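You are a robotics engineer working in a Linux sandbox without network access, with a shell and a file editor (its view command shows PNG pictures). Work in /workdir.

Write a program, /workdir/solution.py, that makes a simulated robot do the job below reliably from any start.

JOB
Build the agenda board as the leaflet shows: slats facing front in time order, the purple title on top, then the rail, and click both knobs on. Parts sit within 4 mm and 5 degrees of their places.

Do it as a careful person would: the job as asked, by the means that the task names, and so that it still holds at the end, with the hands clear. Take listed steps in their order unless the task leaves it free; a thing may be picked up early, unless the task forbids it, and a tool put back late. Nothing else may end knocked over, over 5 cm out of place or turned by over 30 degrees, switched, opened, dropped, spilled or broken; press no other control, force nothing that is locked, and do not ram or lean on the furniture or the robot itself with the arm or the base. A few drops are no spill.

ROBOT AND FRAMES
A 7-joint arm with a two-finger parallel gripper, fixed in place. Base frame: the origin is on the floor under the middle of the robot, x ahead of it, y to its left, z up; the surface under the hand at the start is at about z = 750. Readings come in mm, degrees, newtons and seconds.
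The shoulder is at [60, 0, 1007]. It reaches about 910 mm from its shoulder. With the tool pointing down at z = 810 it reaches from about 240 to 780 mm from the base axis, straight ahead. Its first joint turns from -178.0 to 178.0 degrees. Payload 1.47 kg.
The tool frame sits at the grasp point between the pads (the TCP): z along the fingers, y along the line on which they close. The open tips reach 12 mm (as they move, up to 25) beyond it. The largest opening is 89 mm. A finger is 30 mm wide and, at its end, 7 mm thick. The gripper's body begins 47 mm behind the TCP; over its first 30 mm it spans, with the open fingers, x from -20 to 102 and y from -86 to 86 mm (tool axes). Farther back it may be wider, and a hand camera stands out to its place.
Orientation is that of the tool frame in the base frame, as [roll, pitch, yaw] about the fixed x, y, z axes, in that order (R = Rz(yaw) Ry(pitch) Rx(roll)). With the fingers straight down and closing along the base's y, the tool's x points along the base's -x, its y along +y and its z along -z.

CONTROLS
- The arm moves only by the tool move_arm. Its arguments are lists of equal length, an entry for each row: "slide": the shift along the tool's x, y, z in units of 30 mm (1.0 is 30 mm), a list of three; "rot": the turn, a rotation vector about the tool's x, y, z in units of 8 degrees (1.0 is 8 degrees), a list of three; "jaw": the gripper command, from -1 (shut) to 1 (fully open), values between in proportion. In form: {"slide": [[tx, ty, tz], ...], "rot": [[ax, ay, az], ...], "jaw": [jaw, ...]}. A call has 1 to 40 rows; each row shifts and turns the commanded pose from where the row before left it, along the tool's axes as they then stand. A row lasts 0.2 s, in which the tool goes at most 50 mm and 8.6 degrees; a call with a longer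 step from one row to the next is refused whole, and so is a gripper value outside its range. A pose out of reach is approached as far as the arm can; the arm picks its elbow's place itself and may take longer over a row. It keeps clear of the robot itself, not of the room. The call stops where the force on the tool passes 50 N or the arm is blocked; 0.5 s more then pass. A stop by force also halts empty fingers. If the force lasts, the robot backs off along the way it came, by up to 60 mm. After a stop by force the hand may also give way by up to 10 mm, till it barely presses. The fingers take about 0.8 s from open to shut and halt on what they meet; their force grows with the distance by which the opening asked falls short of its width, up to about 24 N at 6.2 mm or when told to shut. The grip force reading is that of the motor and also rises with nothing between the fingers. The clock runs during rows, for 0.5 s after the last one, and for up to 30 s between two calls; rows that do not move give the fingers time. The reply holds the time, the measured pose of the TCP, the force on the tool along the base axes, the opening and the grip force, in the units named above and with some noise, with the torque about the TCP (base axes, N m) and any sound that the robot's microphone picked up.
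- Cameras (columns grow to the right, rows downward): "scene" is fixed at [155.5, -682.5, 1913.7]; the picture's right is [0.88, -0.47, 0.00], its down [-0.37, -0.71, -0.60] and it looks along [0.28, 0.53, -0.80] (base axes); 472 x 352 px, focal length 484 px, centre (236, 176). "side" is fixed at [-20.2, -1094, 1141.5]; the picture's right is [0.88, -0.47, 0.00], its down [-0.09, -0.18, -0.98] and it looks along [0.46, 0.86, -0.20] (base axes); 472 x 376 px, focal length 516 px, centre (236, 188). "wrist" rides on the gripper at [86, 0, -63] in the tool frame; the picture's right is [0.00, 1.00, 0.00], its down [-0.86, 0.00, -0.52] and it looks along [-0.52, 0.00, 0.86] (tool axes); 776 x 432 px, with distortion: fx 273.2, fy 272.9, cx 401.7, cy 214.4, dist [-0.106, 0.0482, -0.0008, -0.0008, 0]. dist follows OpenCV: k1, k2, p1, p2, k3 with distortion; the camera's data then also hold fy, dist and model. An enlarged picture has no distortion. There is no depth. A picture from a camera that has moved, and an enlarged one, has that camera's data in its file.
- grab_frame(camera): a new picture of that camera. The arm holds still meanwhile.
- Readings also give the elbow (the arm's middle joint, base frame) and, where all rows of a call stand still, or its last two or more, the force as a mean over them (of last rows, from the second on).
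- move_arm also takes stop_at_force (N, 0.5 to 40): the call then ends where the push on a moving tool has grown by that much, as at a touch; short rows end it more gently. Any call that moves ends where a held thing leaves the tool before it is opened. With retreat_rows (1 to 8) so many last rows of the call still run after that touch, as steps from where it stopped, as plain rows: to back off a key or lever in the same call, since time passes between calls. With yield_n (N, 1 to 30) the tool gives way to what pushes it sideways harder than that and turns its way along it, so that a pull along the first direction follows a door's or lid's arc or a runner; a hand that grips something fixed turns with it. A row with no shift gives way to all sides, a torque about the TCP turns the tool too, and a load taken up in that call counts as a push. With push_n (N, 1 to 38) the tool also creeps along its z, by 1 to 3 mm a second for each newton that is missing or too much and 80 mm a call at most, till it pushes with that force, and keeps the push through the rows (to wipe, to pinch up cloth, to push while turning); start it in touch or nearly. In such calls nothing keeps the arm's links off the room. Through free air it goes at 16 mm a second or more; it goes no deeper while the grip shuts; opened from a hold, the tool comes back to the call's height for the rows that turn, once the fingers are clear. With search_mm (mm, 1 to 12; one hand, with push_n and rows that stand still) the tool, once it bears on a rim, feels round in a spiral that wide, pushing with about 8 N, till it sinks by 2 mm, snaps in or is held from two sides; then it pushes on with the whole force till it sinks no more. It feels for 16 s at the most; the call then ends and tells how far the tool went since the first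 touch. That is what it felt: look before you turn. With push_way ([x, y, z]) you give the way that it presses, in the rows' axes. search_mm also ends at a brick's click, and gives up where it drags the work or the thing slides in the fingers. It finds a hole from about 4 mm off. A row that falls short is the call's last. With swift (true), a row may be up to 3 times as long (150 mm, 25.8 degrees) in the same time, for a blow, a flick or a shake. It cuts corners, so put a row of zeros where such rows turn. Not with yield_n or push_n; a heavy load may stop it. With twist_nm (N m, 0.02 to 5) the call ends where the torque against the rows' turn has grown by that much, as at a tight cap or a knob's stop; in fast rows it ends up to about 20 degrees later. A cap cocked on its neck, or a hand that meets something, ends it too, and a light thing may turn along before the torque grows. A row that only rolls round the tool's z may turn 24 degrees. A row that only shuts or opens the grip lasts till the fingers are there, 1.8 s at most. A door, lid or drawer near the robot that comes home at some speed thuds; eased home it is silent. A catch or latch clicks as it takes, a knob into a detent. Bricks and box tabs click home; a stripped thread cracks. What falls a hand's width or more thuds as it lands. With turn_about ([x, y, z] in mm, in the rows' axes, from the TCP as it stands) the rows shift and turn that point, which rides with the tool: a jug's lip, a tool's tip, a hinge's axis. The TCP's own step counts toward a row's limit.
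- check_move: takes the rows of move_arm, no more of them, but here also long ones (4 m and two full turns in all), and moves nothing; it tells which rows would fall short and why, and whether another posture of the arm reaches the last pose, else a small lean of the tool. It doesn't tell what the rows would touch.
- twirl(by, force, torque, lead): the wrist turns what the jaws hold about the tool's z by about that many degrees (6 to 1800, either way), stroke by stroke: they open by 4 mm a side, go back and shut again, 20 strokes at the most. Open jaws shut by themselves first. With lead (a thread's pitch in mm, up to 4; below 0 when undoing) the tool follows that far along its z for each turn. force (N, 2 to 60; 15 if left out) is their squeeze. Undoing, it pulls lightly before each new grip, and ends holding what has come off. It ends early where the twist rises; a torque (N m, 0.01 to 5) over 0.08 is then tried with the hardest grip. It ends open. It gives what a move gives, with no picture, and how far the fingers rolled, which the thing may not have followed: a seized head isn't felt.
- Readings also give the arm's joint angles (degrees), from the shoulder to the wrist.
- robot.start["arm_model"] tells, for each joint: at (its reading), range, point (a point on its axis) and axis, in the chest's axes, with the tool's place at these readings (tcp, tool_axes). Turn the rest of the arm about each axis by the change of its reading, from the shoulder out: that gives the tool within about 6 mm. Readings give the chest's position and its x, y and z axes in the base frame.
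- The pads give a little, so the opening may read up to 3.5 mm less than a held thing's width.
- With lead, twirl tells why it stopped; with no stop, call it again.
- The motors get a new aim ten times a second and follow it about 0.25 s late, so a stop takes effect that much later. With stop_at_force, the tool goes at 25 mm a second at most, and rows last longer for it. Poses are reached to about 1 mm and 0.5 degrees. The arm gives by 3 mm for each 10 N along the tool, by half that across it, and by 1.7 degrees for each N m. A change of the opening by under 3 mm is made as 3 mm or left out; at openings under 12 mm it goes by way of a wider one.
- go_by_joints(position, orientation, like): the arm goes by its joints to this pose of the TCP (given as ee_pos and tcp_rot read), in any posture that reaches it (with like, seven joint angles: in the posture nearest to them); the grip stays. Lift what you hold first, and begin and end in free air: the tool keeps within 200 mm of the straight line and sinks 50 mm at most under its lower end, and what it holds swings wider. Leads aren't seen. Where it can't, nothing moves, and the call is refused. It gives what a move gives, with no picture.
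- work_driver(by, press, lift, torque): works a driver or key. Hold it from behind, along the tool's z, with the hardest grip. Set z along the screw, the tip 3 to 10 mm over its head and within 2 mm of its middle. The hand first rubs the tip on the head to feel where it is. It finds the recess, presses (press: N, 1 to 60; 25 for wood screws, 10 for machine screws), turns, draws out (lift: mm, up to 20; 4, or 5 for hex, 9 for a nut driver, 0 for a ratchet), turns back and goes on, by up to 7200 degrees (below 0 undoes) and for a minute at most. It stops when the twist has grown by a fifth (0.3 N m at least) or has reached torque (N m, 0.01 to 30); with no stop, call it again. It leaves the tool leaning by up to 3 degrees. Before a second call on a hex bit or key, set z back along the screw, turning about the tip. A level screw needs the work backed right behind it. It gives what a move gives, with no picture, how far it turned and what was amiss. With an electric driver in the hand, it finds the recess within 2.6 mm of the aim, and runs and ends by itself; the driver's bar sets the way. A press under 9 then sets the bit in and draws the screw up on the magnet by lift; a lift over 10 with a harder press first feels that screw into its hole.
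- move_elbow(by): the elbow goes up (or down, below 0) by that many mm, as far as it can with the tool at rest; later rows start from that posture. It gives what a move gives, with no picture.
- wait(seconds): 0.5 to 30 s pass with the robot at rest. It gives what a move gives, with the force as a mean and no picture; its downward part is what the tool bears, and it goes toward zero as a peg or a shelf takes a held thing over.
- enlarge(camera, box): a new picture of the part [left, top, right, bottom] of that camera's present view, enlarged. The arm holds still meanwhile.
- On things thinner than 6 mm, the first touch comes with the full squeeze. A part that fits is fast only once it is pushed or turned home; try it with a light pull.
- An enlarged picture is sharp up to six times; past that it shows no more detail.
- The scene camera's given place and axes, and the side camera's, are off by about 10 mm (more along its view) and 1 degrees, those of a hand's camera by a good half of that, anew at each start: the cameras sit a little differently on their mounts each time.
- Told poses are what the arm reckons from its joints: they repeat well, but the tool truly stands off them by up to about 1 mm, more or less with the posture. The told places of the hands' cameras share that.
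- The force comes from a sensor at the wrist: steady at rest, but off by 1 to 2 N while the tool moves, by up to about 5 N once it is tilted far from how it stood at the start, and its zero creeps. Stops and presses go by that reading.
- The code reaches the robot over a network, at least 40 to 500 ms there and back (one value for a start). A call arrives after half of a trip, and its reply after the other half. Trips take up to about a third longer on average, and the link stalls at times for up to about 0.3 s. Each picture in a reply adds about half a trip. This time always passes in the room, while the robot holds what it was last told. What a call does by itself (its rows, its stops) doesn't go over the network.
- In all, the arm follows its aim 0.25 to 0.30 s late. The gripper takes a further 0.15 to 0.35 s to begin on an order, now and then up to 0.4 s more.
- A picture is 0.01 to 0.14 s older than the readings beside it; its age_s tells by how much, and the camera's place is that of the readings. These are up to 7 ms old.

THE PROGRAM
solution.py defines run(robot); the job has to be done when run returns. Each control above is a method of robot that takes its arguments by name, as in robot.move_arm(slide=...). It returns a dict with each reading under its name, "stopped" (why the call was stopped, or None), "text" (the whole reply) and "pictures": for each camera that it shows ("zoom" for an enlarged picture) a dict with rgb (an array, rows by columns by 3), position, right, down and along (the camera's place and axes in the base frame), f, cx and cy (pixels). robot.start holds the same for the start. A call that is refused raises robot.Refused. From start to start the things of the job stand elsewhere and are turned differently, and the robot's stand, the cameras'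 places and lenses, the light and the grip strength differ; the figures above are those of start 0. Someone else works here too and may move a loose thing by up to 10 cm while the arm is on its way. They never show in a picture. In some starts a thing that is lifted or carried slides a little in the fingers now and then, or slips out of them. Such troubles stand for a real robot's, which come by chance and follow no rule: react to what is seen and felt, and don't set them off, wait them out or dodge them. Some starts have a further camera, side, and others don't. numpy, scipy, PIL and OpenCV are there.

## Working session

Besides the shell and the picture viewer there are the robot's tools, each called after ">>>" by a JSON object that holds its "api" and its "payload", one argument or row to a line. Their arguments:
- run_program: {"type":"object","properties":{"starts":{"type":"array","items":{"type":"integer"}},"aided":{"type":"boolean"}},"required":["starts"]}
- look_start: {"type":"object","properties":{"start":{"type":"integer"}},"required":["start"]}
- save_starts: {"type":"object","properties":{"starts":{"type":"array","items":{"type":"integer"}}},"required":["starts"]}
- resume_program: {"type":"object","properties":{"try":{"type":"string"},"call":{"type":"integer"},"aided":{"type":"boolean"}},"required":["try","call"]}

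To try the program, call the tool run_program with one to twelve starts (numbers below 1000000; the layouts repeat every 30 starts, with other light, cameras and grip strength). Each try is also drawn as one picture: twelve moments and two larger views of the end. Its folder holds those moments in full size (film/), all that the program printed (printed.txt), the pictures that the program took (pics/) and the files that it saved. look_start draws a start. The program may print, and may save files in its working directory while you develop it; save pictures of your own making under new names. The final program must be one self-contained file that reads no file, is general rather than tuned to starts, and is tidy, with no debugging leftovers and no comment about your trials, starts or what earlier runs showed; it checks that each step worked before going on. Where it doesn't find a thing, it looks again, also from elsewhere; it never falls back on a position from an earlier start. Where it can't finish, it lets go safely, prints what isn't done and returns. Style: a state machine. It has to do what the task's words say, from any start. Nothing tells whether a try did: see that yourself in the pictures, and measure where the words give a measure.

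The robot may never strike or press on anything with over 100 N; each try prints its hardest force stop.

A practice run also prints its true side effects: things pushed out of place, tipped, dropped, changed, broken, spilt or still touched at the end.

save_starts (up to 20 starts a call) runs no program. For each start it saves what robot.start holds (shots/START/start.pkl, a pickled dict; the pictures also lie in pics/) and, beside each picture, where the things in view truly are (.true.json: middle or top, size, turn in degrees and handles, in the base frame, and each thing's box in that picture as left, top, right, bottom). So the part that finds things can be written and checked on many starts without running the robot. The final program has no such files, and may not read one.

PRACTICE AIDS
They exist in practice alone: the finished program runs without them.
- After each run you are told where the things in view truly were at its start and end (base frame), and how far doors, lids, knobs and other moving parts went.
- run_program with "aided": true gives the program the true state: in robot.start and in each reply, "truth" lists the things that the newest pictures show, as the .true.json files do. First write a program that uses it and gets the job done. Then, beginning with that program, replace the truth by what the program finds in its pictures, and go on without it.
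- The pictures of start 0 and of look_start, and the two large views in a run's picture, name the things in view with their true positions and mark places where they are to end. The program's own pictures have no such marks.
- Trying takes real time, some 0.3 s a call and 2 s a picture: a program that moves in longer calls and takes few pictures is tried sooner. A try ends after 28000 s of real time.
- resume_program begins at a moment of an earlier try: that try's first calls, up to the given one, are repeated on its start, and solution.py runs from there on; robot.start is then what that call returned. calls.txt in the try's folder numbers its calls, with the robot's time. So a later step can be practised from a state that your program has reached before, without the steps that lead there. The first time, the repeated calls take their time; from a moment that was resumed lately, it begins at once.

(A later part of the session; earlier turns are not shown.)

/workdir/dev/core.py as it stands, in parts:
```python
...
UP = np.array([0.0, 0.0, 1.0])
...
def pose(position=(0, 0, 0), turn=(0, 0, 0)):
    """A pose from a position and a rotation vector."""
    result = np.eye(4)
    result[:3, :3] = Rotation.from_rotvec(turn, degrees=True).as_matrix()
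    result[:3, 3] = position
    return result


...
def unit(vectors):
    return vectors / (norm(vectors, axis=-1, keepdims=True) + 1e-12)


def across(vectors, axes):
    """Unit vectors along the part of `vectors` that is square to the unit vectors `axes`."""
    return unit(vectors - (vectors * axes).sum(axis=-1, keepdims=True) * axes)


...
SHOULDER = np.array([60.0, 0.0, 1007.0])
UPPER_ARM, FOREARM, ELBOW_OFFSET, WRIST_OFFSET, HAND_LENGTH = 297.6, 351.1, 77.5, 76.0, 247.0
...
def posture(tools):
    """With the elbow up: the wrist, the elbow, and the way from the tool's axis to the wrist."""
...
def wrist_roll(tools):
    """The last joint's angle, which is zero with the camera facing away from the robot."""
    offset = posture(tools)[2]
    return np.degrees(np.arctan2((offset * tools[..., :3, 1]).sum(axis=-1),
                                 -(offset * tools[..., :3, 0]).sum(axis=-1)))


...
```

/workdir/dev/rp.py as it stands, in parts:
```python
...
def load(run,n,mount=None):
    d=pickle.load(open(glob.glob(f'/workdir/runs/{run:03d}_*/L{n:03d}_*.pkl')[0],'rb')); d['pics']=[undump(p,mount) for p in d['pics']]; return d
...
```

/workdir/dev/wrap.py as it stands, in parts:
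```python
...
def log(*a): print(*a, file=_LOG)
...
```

View /workdir/tmp/a.png

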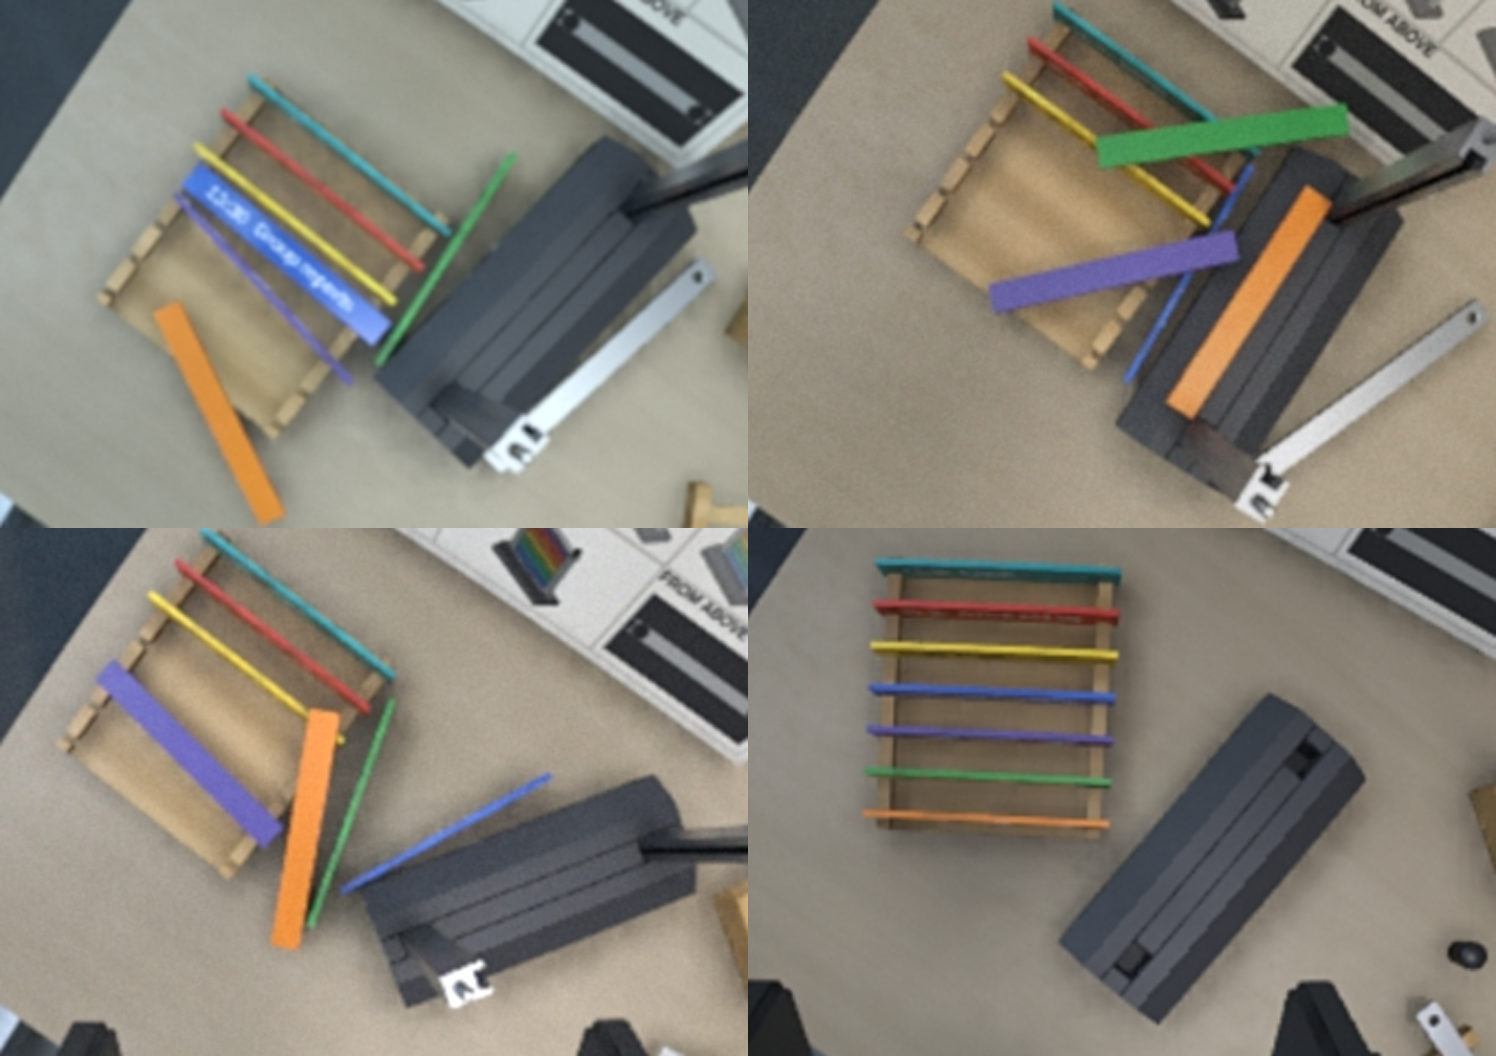

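```bash
cd /workdir/dev; python3 - <<'EOF'
import pickle,glob,re,numpy as np
from core import *
s=pickle.load(open('/workdir/shots/3/start.pkl','rb')); m=s['arm_model']
js=m['joints'] if isinstance(m,dict) and 'joints' in m else m
print([j['range'] for j in js] if isinstance(js,list) else m.keys())
R=[]
for f in glob.glob('/workdir/runs/01[45]_*/log.txt'):
    for l in open(f):
        k=re.search(r' (\[[^\]]*\]) (\[[^\]]*\]) F\[.* j(\[[^\]]*\]) e(\[[^\]]*\])',l)
        if k:
            p,r,j,e=map(eval,k.groups()); T=pose(p); T[:3,:3]=Rotation.from_euler('xyz',r,degrees=True).as_matrix()
            w,el,off=posture(T); fe=el+ELBOW_OFFSET*across(el-SHOULDER+UP,unit(w-el))
            R.append([*j,np.degrees(np.arccos(unit(w-fe)@T[:3,2])),np.degrees(np.arccos(unit(w-el)@T[:3,2])),wrist_roll(T)])
R=np.array(R); print(np.percentile(R,[0,0.5,5,50,95,100],axis=0).round())
print(np.percentile(R[:,7]-R[:,5],[1,10,50,90,99]).round(),np.percentile(R[:,8]-R[:,5],[1,10,50,90,99]).round(),np.percentile(R[:,9]-R[:,6],[0,1,10,50,90,99,100]).round())
EOF
```

```text
dict_keys(['at', 'range', 'point', 'axis', 'slides', 'tcp', 'tool_axes'])
[[-175.  -92. -171.   37.  -79.    1. -158.    5.   16. -177.]
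 [-141.  -75. -152.   42.  -54.   11. -149.   12.   24. -157.]
 [ -44.  -42. -104.   66.  -36.   22. -108.   22.   34. -108.]
 [  12.    0.    3.  118.    0.   49.    1.   49.   61.    0.]
 [ 116.   51.   50.  150.   34.   86.  120.   87.   99.  121.]
 [ 175.   72.  171.  170.   68.  112.  167.  108.  121.  180.]]
[-11.  -4.   0.   2.   5.] [ 1.  8. 12. 14. 16.] [-75. -31. -12.  -0.  12.  26. 321.]
```

```bash
cd /workdir; ls; ls src dev runs | head -120; wc -l src/*.py; cat dev/build.sh
```

```text
dev
pics
runs
shots
solution.py
src
start0
tmp
dev:
base.py
build.sh
cams.py
core.py
ed.py
exp1.py
inject.py
layouts.py
lg.sh
m1.py
m2.py
meas.py
mont.py
ov.py
reach.py
rp.py
scan.py
slips.py
summ.py
t1.py
t10.py
t11.py
t12.py
t13.py
t14.py
t15.py
t16.py
t2.py
t3.py
t4.py
t5.py
t6.py
t7.py
t8.py
t9.py
tile.py
wrap.py
x1.py
zoom.py

runs:
002_start1
004_start0
005_start0
006_start0
007_start0
008_start0
009_start0
010_start0
011_start0
012_start2
012_start3
012_start4
012_start6
012_start7
012_start9
013_start11
013_start12
013_start13
013_start14
013_start15
013_start19
013_start3
013_start6
013_start7
013_start9
014_start14
014_start15
014_start17
014_start18
014_start19
014_start2
014_start21
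014_start5
014_start8
014_start9
015_start31
015_start33
015_start40
015_start46
015_start50
015_start52
015_start53
015_start54
015_start55
015_start56
015_start57
015_start58
016_start1
016_start10
016_start23
016_start4

src:
a_geometry.py
b_vision.py
c_survey.py
d_motion.py
e_arm.py
f_grasps.py
g_builder.py
  254 src/a_geometry.py
  266 src/b_vision.py
  114 src/c_survey.py
  155 src/d_motion.py
  126 src/e_arm.py
   83 src/f_grasps.py
  606 src/g_builder.py
 1604 total
#!/bin/bash
cd /workdir; cat src/*.py > dev/core.py
if [ "$1" = final ]; then cp dev/core.py solution.py; elif [ "$1" != core ]; then (cat dev/core.py dev/wrap.py; for f in "$@"; do cat dev/$f.py; done) > solution.py; fi
```

```bash
cd /workdir; cat src/a_geometry.py src/b_vision.py
```

```text
"""Builds the agenda board: two posts, seven slats, the top rail and two knobs.

Everything is found with the wrist camera: roughly by colour and outline in a plan view of
the table, then exactly by fitting the part's edges in an enlarged picture. A state machine
takes each part through FIND, PICK, CARRY, INSERT and CHECK, and goes back to FIND when a
step did not work. Lengths are mm, angles degrees, poses 4x4 matrices in the base frame.
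"""
import contextlib
import enum
import functools
import itertools
from dataclasses import dataclass, replace

import cv2
import numpy as np
from numpy.linalg import inv, norm
from scipy.ndimage import map_coordinates
from scipy.optimize import least_squares
from scipy.spatial import ConvexHull
from scipy.spatial.transform import Rotation

TABLE = 750.0
UP = np.array([0.0, 0.0, 1.0])
NOTHING = np.zeros((0, 4, 4))


# ------------------------------------------------------------------------------ geometry

def pose(position=(0, 0, 0), turn=(0, 0, 0)):
    """A pose from a position and a rotation vector."""
    result = np.eye(4)
    result[:3, :3] = Rotation.from_rotvec(turn, degrees=True).as_matrix()
    result[:3, 3] = position
    return result


def level(x=0.0, y=0.0, z=0.0, yaw=0.0):
    return pose((x, y, z), (0, 0, yaw))


def pitched(angle):
    return pose(turn=(0, angle, 0))


def rolled(angle):
    return pose(turn=(angle, 0, 0))


def nudge(change):
    """A pose from six numbers: three shifts and three turns."""
    return pose(change[:3], change[3:6])


def raised(frame, height):
    return level(z=height) @ frame


def mapped(frame, points):
    return np.asarray(points, float) @ frame[:3, :3].T + frame[:3, 3]


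def turn_of(frame):
    return Rotation.from_matrix(frame[:3, :3]).as_rotvec(degrees=True)


def bearing(vector):
    return np.degrees(np.arctan2(vector[1], vector[0]))


def toward(angle):
    return np.array([np.cos(np.radians(angle)), np.sin(np.radians(angle)), 0.0])


def wrapped(angle):
    return (angle + 180.0) % 360.0 - 180.0


def mean_level(frames):
    """The level pose on the table in the middle of those given."""
    mean = np.mean(frames, axis=0)
    return level(*mean[:2, 3], TABLE, bearing(mean[:3, 0]))


def difference(first, second):
    """Distance and angle between two poses."""
    step = inv(first) @ second
    return norm(step[:3, 3]), norm(turn_of(step))


def unit(vectors):
    return vectors / (norm(vectors, axis=-1, keepdims=True) + 1e-12)


def across(vectors, axes):
    """Unit vectors along the part of `vectors` that is square to the unit vectors `axes`."""
    return unit(vectors - (vectors * axes).sum(axis=-1, keepdims=True) * axes)


def box(x, y, z):
    """A box, as the matrix that maps the cube from -1 to 1 onto these three ranges."""
    ranges = np.array([x, y, z], float)
    result = np.diag([*np.ptp(ranges, axis=1) / 2, 1.0])
    result[:3, 3] = ranges.mean(axis=1)
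    return result


def grown(boxes, margin):
    boxes = np.array(boxes)
    boxes[:, :3, :3] *= 1 + margin / norm(boxes[:, :3, :3], axis=1, keepdims=True)
    return boxes


def gaps(moving, fixed, ample=25.0):
    """For each row of moving boxes, its least gap to the fixed ones; `ample` at the most."""
    extents = (np.abs(moving[..., None, :3, :3]).sum(axis=-1) + np.abs(fixed[:, :3, :3]).sum(axis=-1))
    near = (np.abs(moving[..., None, :3, 3] - fixed[:, :3, 3]) < extents + ample).all(axis=-1)
    rows, columns, partners = np.nonzero(near)
    first, second = moving[rows, columns, :3], fixed[partners, :3]
    edges = np.concatenate([first[..., :3], second[..., :3]], axis=-1)
    sides = unit(edges.transpose(0, 2, 1))
    crossed = np.cross(sides[:, :3, None], sides[:, None, 3:]).reshape(-1, 9, 3)
    axes = unit(np.concatenate([sides, crossed + 1e-6 * sides[:, :1]], axis=1))
    apart = np.abs(axes @ (first - second)[..., 3:])[..., 0] - np.abs(axes @ edges).sum(axis=-1)
    least = np.full(len(moving), ample)
    np.minimum.at(least, rows, apart.max(axis=1, initial=-np.inf))
    return least


def behind(boxes, eye, points):
    """Which points are in or behind one of the boxes, as seen from the eye."""
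    hidden = np.zeros(len(points), bool)
    for back in map(inv, boxes):
        start, rays = mapped(back, eye)[:, None], back[:3, :3] @ (points - eye).T + 1e-12
        low, high = (-1 - start) / rays, (1 - start) / rays
        enters = np.maximum(np.minimum(low, high).max(axis=0), 0)
        hidden |= enters < np.minimum(np.maximum(low, high).min(axis=0), 1)
    return hidden


def box_corners(x, y, z):
    return np.array(list(itertools.product(x, y, z)), float)


def lathe_corners(profile, x=0.0, facets=24):
    return np.array([radius * toward(angle) + (x, 0, z) for radius, z in profile
                     for angle in np.arange(facets) * 360.0 / facets])


class Solid:
    """A convex body: its face planes and its edges, each with the normals on both sides."""

    def __init__(self, corners):
        hull = ConvexHull(corners)
        self.corners = corners
        self.planes = np.unique(hull.equations.round(6), axis=0)
        normals = hull.equations[:, :3]
        self.edges = [(*corners[np.delete(hull.simplices[face], k)], normals[face], normals[other])
                      for face, others in enumerate(hull.neighbors)
                      for k, other in enumerate(others)
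                      if other > face and normals[face] @ normals[other] < 0.9999]

    def heights(self, points):
        return points @ self.planes[:, :3].T + self.planes[:, 3]

    def hides(self, eye, points):
        """Which points lie behind the body, as seen from the eye."""
        near, far = self.heights(eye) + 0.1, self.heights(points) + 0.1
        crossing = near / np.where(near == far, 1e-9, near - far)
        enters = np.where((near > 0) & (far <= 0), crossing, 0.0).max(axis=1)
        leaves = np.where((near <= 0) & (far > 0), crossing, 1.0).min(axis=1)
        return (enters < leaves) & ~((near > 0) & (far > 0)).any(axis=1)


class Shape:
    """Convex bodies joined to one part, with sample points along the edges that may show."""

    def __init__(self, bodies, lines=(), spacing=4.0, creases=True):
        self.solids = [Solid(corners) for corners in bodies]
        self.corners = np.vstack(bodies)
        self.low, self.high = self.corners.min(axis=0), self.corners.max(axis=0)
        self.middle = (self.low + self.high) / 2
        self.boxes = np.array([box(*zip(body.min(axis=0), body.max(axis=0))) for body in bodies])
        self.creases = creases
        groups = [self._sample(lines, spacing)] if lines else []
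        for solid in self.solids:
            samples = self._sample(solid.edges, spacing)
            for other in self.solids:
                if other is not solid:
                    samples = samples[other.heights(samples[:, 0]).max(axis=1) > 0.05]
            groups.append(samples)
        self.points, self.tangents, self.left, self.right = np.vstack(groups).transpose(1, 0, 2)

    @staticmethod
    def _sample(edges, spacing):
        samples = []
        for start, end, left, right in edges:
            length = norm(end - start)
            count = max(1, int(length / spacing), min(8, int(length / 0.8)) if length > 4 else 0)
            for share in (np.arange(count) + 1) / (count + 1):
                samples.append([start + share * (end - start), (end - start) / length, left, right])
        return np.array(samples)

    def showing(self, eye):
        """Which samples lie on the outline or on a clearly seen crease."""
        rays = eye - self.points
        rays /= norm(rays, axis=1, keepdims=True)
        left, right = (rays * self.left).sum(axis=1), (rays * self.right).sum(axis=1)
        shown = (left > 0) != (right > 0)
        if self.creases:
            sharp = (self.left * self.right).sum(axis=1) < 0.5
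            shown |= sharp & (np.minimum(left, right) > 0.15)
        for solid in self.solids:
            shown[shown] &= ~solid.hides(eye, self.points[shown])
        return shown


# ------------------------------------------------------------------------------- the kit
# Each part has its origin in the middle of its underside, x along it and its front at -y.

PLINTH_HEIGHT = 36.0
SOCKET_X, SOCKET_FLOOR = 106.0, 7.5
POST_HEIGHT, PIN_HEIGHT, PIN_X = 198.0, 18.0, -4.0
POST_TOP = SOCKET_FLOOR + POST_HEIGHT
HOLE_X = SOCKET_X - PIN_X
POST_SEATS = [level(SOCKET_X, 0, SOCKET_FLOOR, 180), level(-SOCKET_X, 0, SOCKET_FLOOR, 0)]
SLAT_HEIGHT, RAIL_HEIGHT, KNOB_HEIGHT = 24.0, 8.0, 26.0
BLOCK_SOCKET_X, HOLDER_FLOOR, SLOT_DEPTH, REST_HEIGHT = 30.0, 6.0, 9.0, 14.0

# The slats from the bottom up, as the leaflet shows them, with the range of their hues when
# the table's colour is taken for white.
SLAT_HUES = {"blue": (212, 234), "teal": (172, 208), "green": (85, 170), "yellow": (42, 72),
             "orange": (15, 39), "red": (-20, 13), "purple": (236, 285)}


def groove_lip(side):
    section = [(2.9, 0), (9, 0), (9, POST_HEIGHT), (5.9, POST_HEIGHT), (2.9, POST_HEIGHT - 6)]
    return np.array([(x, side * y, z) for x in (5, 12) for y, z in section], float)


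def hole_rim(x, radius, z):
    ring = lathe_corners([(radius, z)], x)
    return [(start, end, UP, -UP) for start, end in zip(ring, np.roll(ring, 1, axis=0))]


PLINTH = Shape([np.vstack([box_corners((-135, 135), (-55, 55), (2.7, 20)),
                           box_corners((-135, 135), (-28, 28), (PLINTH_HEIGHT,))])], creases=False)
POST = Shape([box_corners((-12, 5), (-9, 9), (0, POST_HEIGHT)), groove_lip(1), groove_lip(-1),
              lathe_corners([(4, POST_HEIGHT), (4, POST_HEIGHT + 13),
                             (2, POST_HEIGHT + PIN_HEIGHT)], PIN_X, 12)], spacing=5.0)
SLAT = Shape([box_corners((-100, 100), (-2.5, 2.5), (0, SLAT_HEIGHT))])
RAIL = Shape([box_corners((-124, 124), (-11, 11), (0, RAIL_HEIGHT))],
             hole_rim(HOLE_X, 5.2, RAIL_HEIGHT) + hole_rim(-HOLE_X, 5.2, RAIL_HEIGHT))
KNOB = Shape([lathe_corners([(11, 0), (11, 14)]),
              lathe_corners([(11, 13), (12.5, 16), (12.5, 21), (7, KNOB_HEIGHT)])], creases=False)


# -------------------------------------------------------------------------------- vision

class Picture:
    """A wrist camera picture. `mount` corrects the told camera pose; `hand` masks the fingers."""

    def __init__(self, data, mount, hand=()):
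        self.rgb = np.ascontiguousarray(data["rgb"])
        self.told = np.eye(4)
        axes = np.column_stack([data["right"], data["down"], data["along"]])
        self.told[:3, :3] = Rotation.from_matrix(axes).as_matrix()
        self.told[:3, 3] = data["position"]
        self.camera = self.told @ mount
        self.focal = np.array([data["f"], data.get("fy", data["f"])])
        self.centre = np.array([data["cx"], data["cy"]]) - 0.5
        self.distortion = data.get("dist")
        self.size = np.array(self.rgb.shape[1::-1])
        self.hand = list(hand)
        self.tones = cv2.GaussianBlur(np.log(self.rgb.astype(np.float32) + 25), (0, 0), 0.8)

    def project(self, points):
        """Pixels of points in the camera's frame; what is out of view lands outside."""
        plane = np.clip(points[..., :2] / np.maximum(points[..., 2:], 1e-3), -3, 3)
        if self.distortion is not None:
            k1, k2, p1, p2 = self.distortion[:4]
            x, y = plane[..., 0], plane[..., 1]
            r2 = x * x + y * y
            gain = 1 + k1 * r2 + k2 * r2 * r2
            plane = np.stack([x * gain + 2 * p1 * x * y + p2 * (r2 + 2 * x * x),
                              y * gain + 2 * p2 * x * y + p1 * (r2 + 2 * y * y)], axis=-1)
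        return plane * self.focal + self.centre

    def inside(self, pixels, border=2.0):
        return ((pixels > border) & (pixels < self.size - 1 - border)).all(axis=-1)

    def covered(self, points, others=()):
        """Which base-frame points are behind the hand or behind other boxes."""
        return behind([*self.hand, *others], self.camera[:3, 3], points)

    def sample(self, image, points, others=()):
        """The image's values at a grid of base-frame points, and where these are in view."""
        pixels = self.project(mapped(inv(self.camera), points)).astype(np.float32)
        seen = self.inside(pixels)
        seen[seen] = ~self.covered(points[seen], others)
        return cv2.remap(image, pixels[..., 0], pixels[..., 1], cv2.INTER_LINEAR), seen


def face_grid(frame, xs, ys, zs):
    """A two-dimensional grid of points on a face; one of the three ranges is a single value."""
    grid = np.stack(np.meshgrid(xs, ys, zs, indexing="ij"), axis=-1).squeeze()
    return mapped(frame, grid)


class Sight:
    """The edges of one shape that one picture should show when the shape is near `frame`."""

    def __init__(self, picture, shape, frame, others=()):
        self.picture = picture
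        shown = shape.showing(mapped(inv(frame), picture.camera[:3, 3]))
        points = mapped(frame, shape.points[shown])
        pixels = picture.project(mapped(inv(picture.camera), points))
        shown[shown] = picture.inside(pixels, 4) & ~picture.covered(points, others)
        self.points, self.tangents = shape.points[shown], shape.tangents[shown]
        ways = np.abs(self.tangents).argmax(axis=1)
        self.weights = 1 / np.sqrt(np.bincount(ways, minlength=3)[ways] + 4)
        size = shape.high - shape.low
        self.lengthwise = size[ways] > 2 * np.median(size)

    def pixels(self, relative):
        """Where the samples fall, the edges' normals there, and the pixels per mm."""
        points = mapped(relative, self.points)
        pixels = self.picture.project(points)
        along = self.picture.project(points + 0.01 * self.tangents @ relative[:3, :3].T) - pixels
        along /= norm(along, axis=1, keepdims=True) + 1e-12
        return pixels, along[:, ::-1] * (1, -1), self.picture.focal[0] / np.median(points[:, 2])

    def edges(self, relative, reach):
        """The picture's best edge within `reach` mm of each sample, and whether there is one."""
        pixels, normals, scale = self.pixels(relative)
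        reach = np.clip(reach * scale, 2.5, 30)
        steps = np.arange(-reach - 1, reach + 1.01, 0.5)
        along = normals[:, ::-1] * (1, -1)
        grid = (pixels[:, None, None] + steps[:, None, None] * normals[:, None, None]
                + np.arange(-2, 3)[:, None] * along[:, None, None])
        profile = np.stack([map_coordinates(self.picture.tones[..., channel],
                                            [grid[..., 1], grid[..., 0]], order=1, mode="nearest")
                            for channel in range(3)], axis=-1).mean(axis=2)
        slope = norm(profile[:, 2:] - profile[:, :-2], axis=-1)
        before, peak, after, steps = slope[:, :-2], slope[:, 1:-1], slope[:, 2:], steps[2:-2]
        merit = ((peak >= before) & (peak >= after)) * np.sqrt(peak) * np.exp(-(steps / reach) ** 2)
        best = np.arange(len(merit)), merit.argmax(axis=1)
        bend = np.minimum(before[best] - 2 * peak[best] + after[best], -1e-9)
        offsets = steps[best[1]] + np.clip(0.25 * (before[best] - after[best]) / bend, -0.5, 0.5)
        clear = (merit[best] > 0) & (peak[best] > 0.025)
        return pixels + offsets[:, None] * normals, normals, clear, scale

    def hits(self, relative):
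        """Which samples lie on an edge of the picture."""
        found, normals, clear, scale = self.edges(relative, 1.2)
        misses = np.abs(((self.pixels(relative)[0] - found) * normals).sum(axis=1))
        return clear & (misses < max(1.2, 0.4 * scale))

    def contrast(self, relative, look):
        """How much the image `look` differs between the two sides of the edges."""
        if len(self.points) < 12:
            return 0.0
        pixels, normals, scale = self.pixels(relative)
        first, second = [map_coordinates(look, (pixels + side * scale * normals).T[::-1], order=1)
                         for side in (2, -2)]
        return np.abs(first - second).mean()

    def scores(self, relatives, step, tones):
        """How well each of many poses puts the samples on edges of `tones`, to `step` mm."""
        _, normals, scale = self.pixels(relatives[len(relatives) // 2])
        blur = max(1.0, 0.45 * step * scale)
        soft = cv2.GaussianBlur(tones, (0, 0), blur).reshape(*tones.shape[:2], -1)
        dy, dx = np.gradient(soft * blur, axis=(0, 1))
        tensor = np.stack([dx * dx, 2 * dx * dy, dy * dy], axis=-1).sum(axis=2)
        keep = np.linspace(0, len(normals) - 1, min(160, len(normals))).astype(int)
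        nx, ny = normals[keep].T
        across, lengthwise = np.c_[nx * nx, nx * ny, ny * ny], np.c_[ny * ny, -nx * ny, nx * nx]
        scores = []
        for batch in np.array_split(relatives, len(relatives) // 2000 + 1):
            points = self.points[keep] @ batch[:, :3, :3].transpose(0, 2, 1) + batch[:, None, :3, 3]
            pixels = self.picture.project(points)
            column, row = np.clip(np.rint(pixels), 0, self.picture.size - 1).astype(int).T
            local = tensor[row.T, column.T]
            strength = np.sqrt(np.maximum((local * (across - 2 * lengthwise)).sum(axis=-1), 0))
            scores.append(np.average(self.picture.inside(pixels) * strength / (strength + 0.04),
                                     axis=1, weights=self.weights[keep]))
        return np.concatenate(scores)


def support_of(sights, relatives):
    """From 0 to 1: how well the pictures confirm both the long edges and the ends."""
    if not sights:
        return 0.0
    hits = np.concatenate([sight.hits(relative) for sight, relative in zip(sights, relatives)])
    lengthwise = np.concatenate([sight.lengthwise for sight in sights])
    sides, ends = [hits[group].mean() if group.sum() > 4 else hits.mean()
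                   for group in (lengthwise, ~lengthwise)]
    return np.sqrt(sides * (0.1 + 0.9 * ends))


def refine(sights, relatives, sigma, start=None, reaches=(2.5, 1.5, 1.0, 0.6, 0.4)):
    """Robust least squares: the parameters for which `relatives(parameters)`, the poses of
    the sights' shapes in their cameras, fit the pictures. `sigma` is their prior spread."""
    sigma = np.maximum(sigma, 1e-6)
    values = np.zeros(len(sigma)) if start is None else np.array(start, float)
    free = np.flatnonzero(sigma > 1e-5)
    for reach in reaches:
        found = [sight.edges(relative, reach) for sight, relative in zip(sights, relatives(values))]

        def misses(trial):
            return np.concatenate([
                ((sight.picture.project(mapped(relative, sight.points)) - pixels) * normals)
                .sum(axis=1)[clear]
                for sight, relative, (pixels, normals, clear, _)
                in zip(sights, relatives(trial), found)])

        slack = np.concatenate([np.full(clear.sum(), max(0.6, 0.3 * reach * scale))
                                for _, _, clear, scale in found])
        now = misses(values)
        slopes = np.column_stack([(misses(values + 0.01 * np.eye(len(values))[k]) - now) / 0.01
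                                  for k in free])
        for _ in range(4):
            weights = 0.5 / (1 + (now / slack) ** 2) ** 2
            normal = slopes.T @ (slopes * weights[:, None]) + np.diag(sigma[free] ** -2)
            values[free] -= np.linalg.solve(
                normal, slopes.T @ (weights * now) + values[free] / sigma[free] ** 2)
            now = misses(values)
    return values


def likely_changes(sights, pivot, lever, span, tones, count):
    """Searches a grid of changes of pose for the best few that are far apart. Yields each with
    the grid's step; where the span is small, no change at all comes first."""
    squares = mapped(lever, sights[0].points) ** 2
    radii = np.sqrt(np.percentile(squares.sum(axis=1, keepdims=True) - squares, 80, axis=0))
    travel = np.array(span) * np.r_[1, 1, 1, np.radians(radii)]
    step = 1.2
    if travel.max() < 7:
        yield np.zeros(6), step
    while np.prod(2 * np.ceil(travel / step) + 1) > 16000:
        step *= 1.1
    changes = np.array(list(itertools.product(*[
        np.linspace(-reach, reach, 2 * int(np.ceil(way / step)) + 1)
        for reach, way in zip(span, travel)])))
    trials = np.tile(np.eye(4), (len(changes), 1, 1))
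    trials[:, :3, :3] = Rotation.from_rotvec(changes[:, 3:], degrees=True).as_matrix()
    trials[:, :3, 3] = changes[:, :3]
    scores = sum(sight.scores(inv(sight.picture.camera) @ pivot @ trials @ lever, step,
                              tones(sight.picture)) for sight in sights)
    for _ in range(count):
        if scores.max() >= 0:
            best = changes[scores.argmax()]
            scores[np.abs((changes - best) * travel / np.maximum(span, 1e-9)).max(axis=1) < 2.5 * step] = -1
            yield best, step


def locate(pictures, shape, guess, span, sigma, others=(), pivot=None, tones=None):
    """The shape's pose near `guess`, and the share of its edges that the pictures confirm.

    Both `span` (how far to search) and `sigma` (how freely to fit) give three shifts and three
    turns in the axes of `pivot`, by default the shape's own at its middle. `tones` may turn a
    picture into an image in which only this shape stands out."""
    if pivot is None:
        pivot = guess @ pose(shape.middle)
    lever = inv(pivot) @ guess

    def sights_at(frame):
        sights = [Sight(picture, shape, frame, others) for picture in pictures]
        return [sight for sight in sights if len(sight.points) >= 12]

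    def relatives(change):
        return [inv(sight.picture.camera) @ pivot @ nudge(change) @ lever for sight in sights]

    best, sights = (guess, 0.0), sights_at(guess)
    for values, step in sights and likely_changes(
            sights, pivot, lever, span, tones or (lambda picture: picture.tones), 1 if tones else 3):
        for reaches in ((1.5 * step, step, 1.0), (1.0, 0.6, 0.4)):
            sights = sights_at(pivot @ nudge(values) @ lever)
            if sights:
                values = refine(sights, relatives, sigma, values, reaches)
        support = support_of(sights, relatives(values))
        if support > best[1] + 0.03:
            best = pivot @ nudge(values) @ lever, support
        if support > 0.92:
            break
    return best


def calibrate(pictures, sightings, others):
    """From the plinth's poses as fitted in each picture: the correction of the camera's mount
    under which all pictures show one plinth, the pose of that, and its support."""
    plinth = mean_level(sightings)
    sigma = np.array([6, 6, 6, 1, 1, 1, 8, 8, 0.4, 0.01, 0.01, 3] + [0.25] * (3 * len(pictures)))

    def relatives(values):
        return [inv(picture.told @ nudge(values[:6])) @ pose(shift) @ plinth @ nudge(values[6:12])
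                for picture, shift in zip(pictures, values[12:].reshape(-1, 3))]

    def corners(poses):
        return np.ravel([picture.project(mapped(relative, PLINTH.corners))
                         for picture, relative in zip(pictures, poses)])

    seen = corners([inv(picture.camera) @ at for picture, at in zip(pictures, sightings)])
    values = least_squares(lambda trial: np.r_[corners(relatives(trial)) - seen, trial / sigma],
                           np.zeros(len(sigma)), loss="soft_l1", x_scale=sigma).x
    for reaches in ((4, 3, 2), (1.5, 1.0, 0.6, 0.6)):
        sights = [Sight(picture, PLINTH, picture.camera @ relative, others)
                  for picture, relative in zip(pictures, relatives(values))]
        values = refine(sights, relatives, sigma, values, reaches)
    return nudge(values[:6]), plinth @ nudge(values[6:12]), support_of(sights, relatives(values))


def print_contrast(picture, frame, half_length, half_depth, heights):
    """How strongly the front face of the thing at `frame` is lettered; 0 if it doesn't show."""
    if unit(mapped(inv(frame), picture.camera[:3, 3]) + (0, half_depth, 0))[1] > -0.12:
        return 0.0
    grid = face_grid(frame, np.arange(-half_length, half_length, 0.4), [-half_depth],
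                     np.arange(*heights, 0.4))
    tones, seen = picture.sample(picture.tones, grid)
    ripple = norm(tones - cv2.blur(tones, (1, 25)), axis=-1)
    return np.percentile(ripple[seen], 90) if seen.any() else 0.0
```

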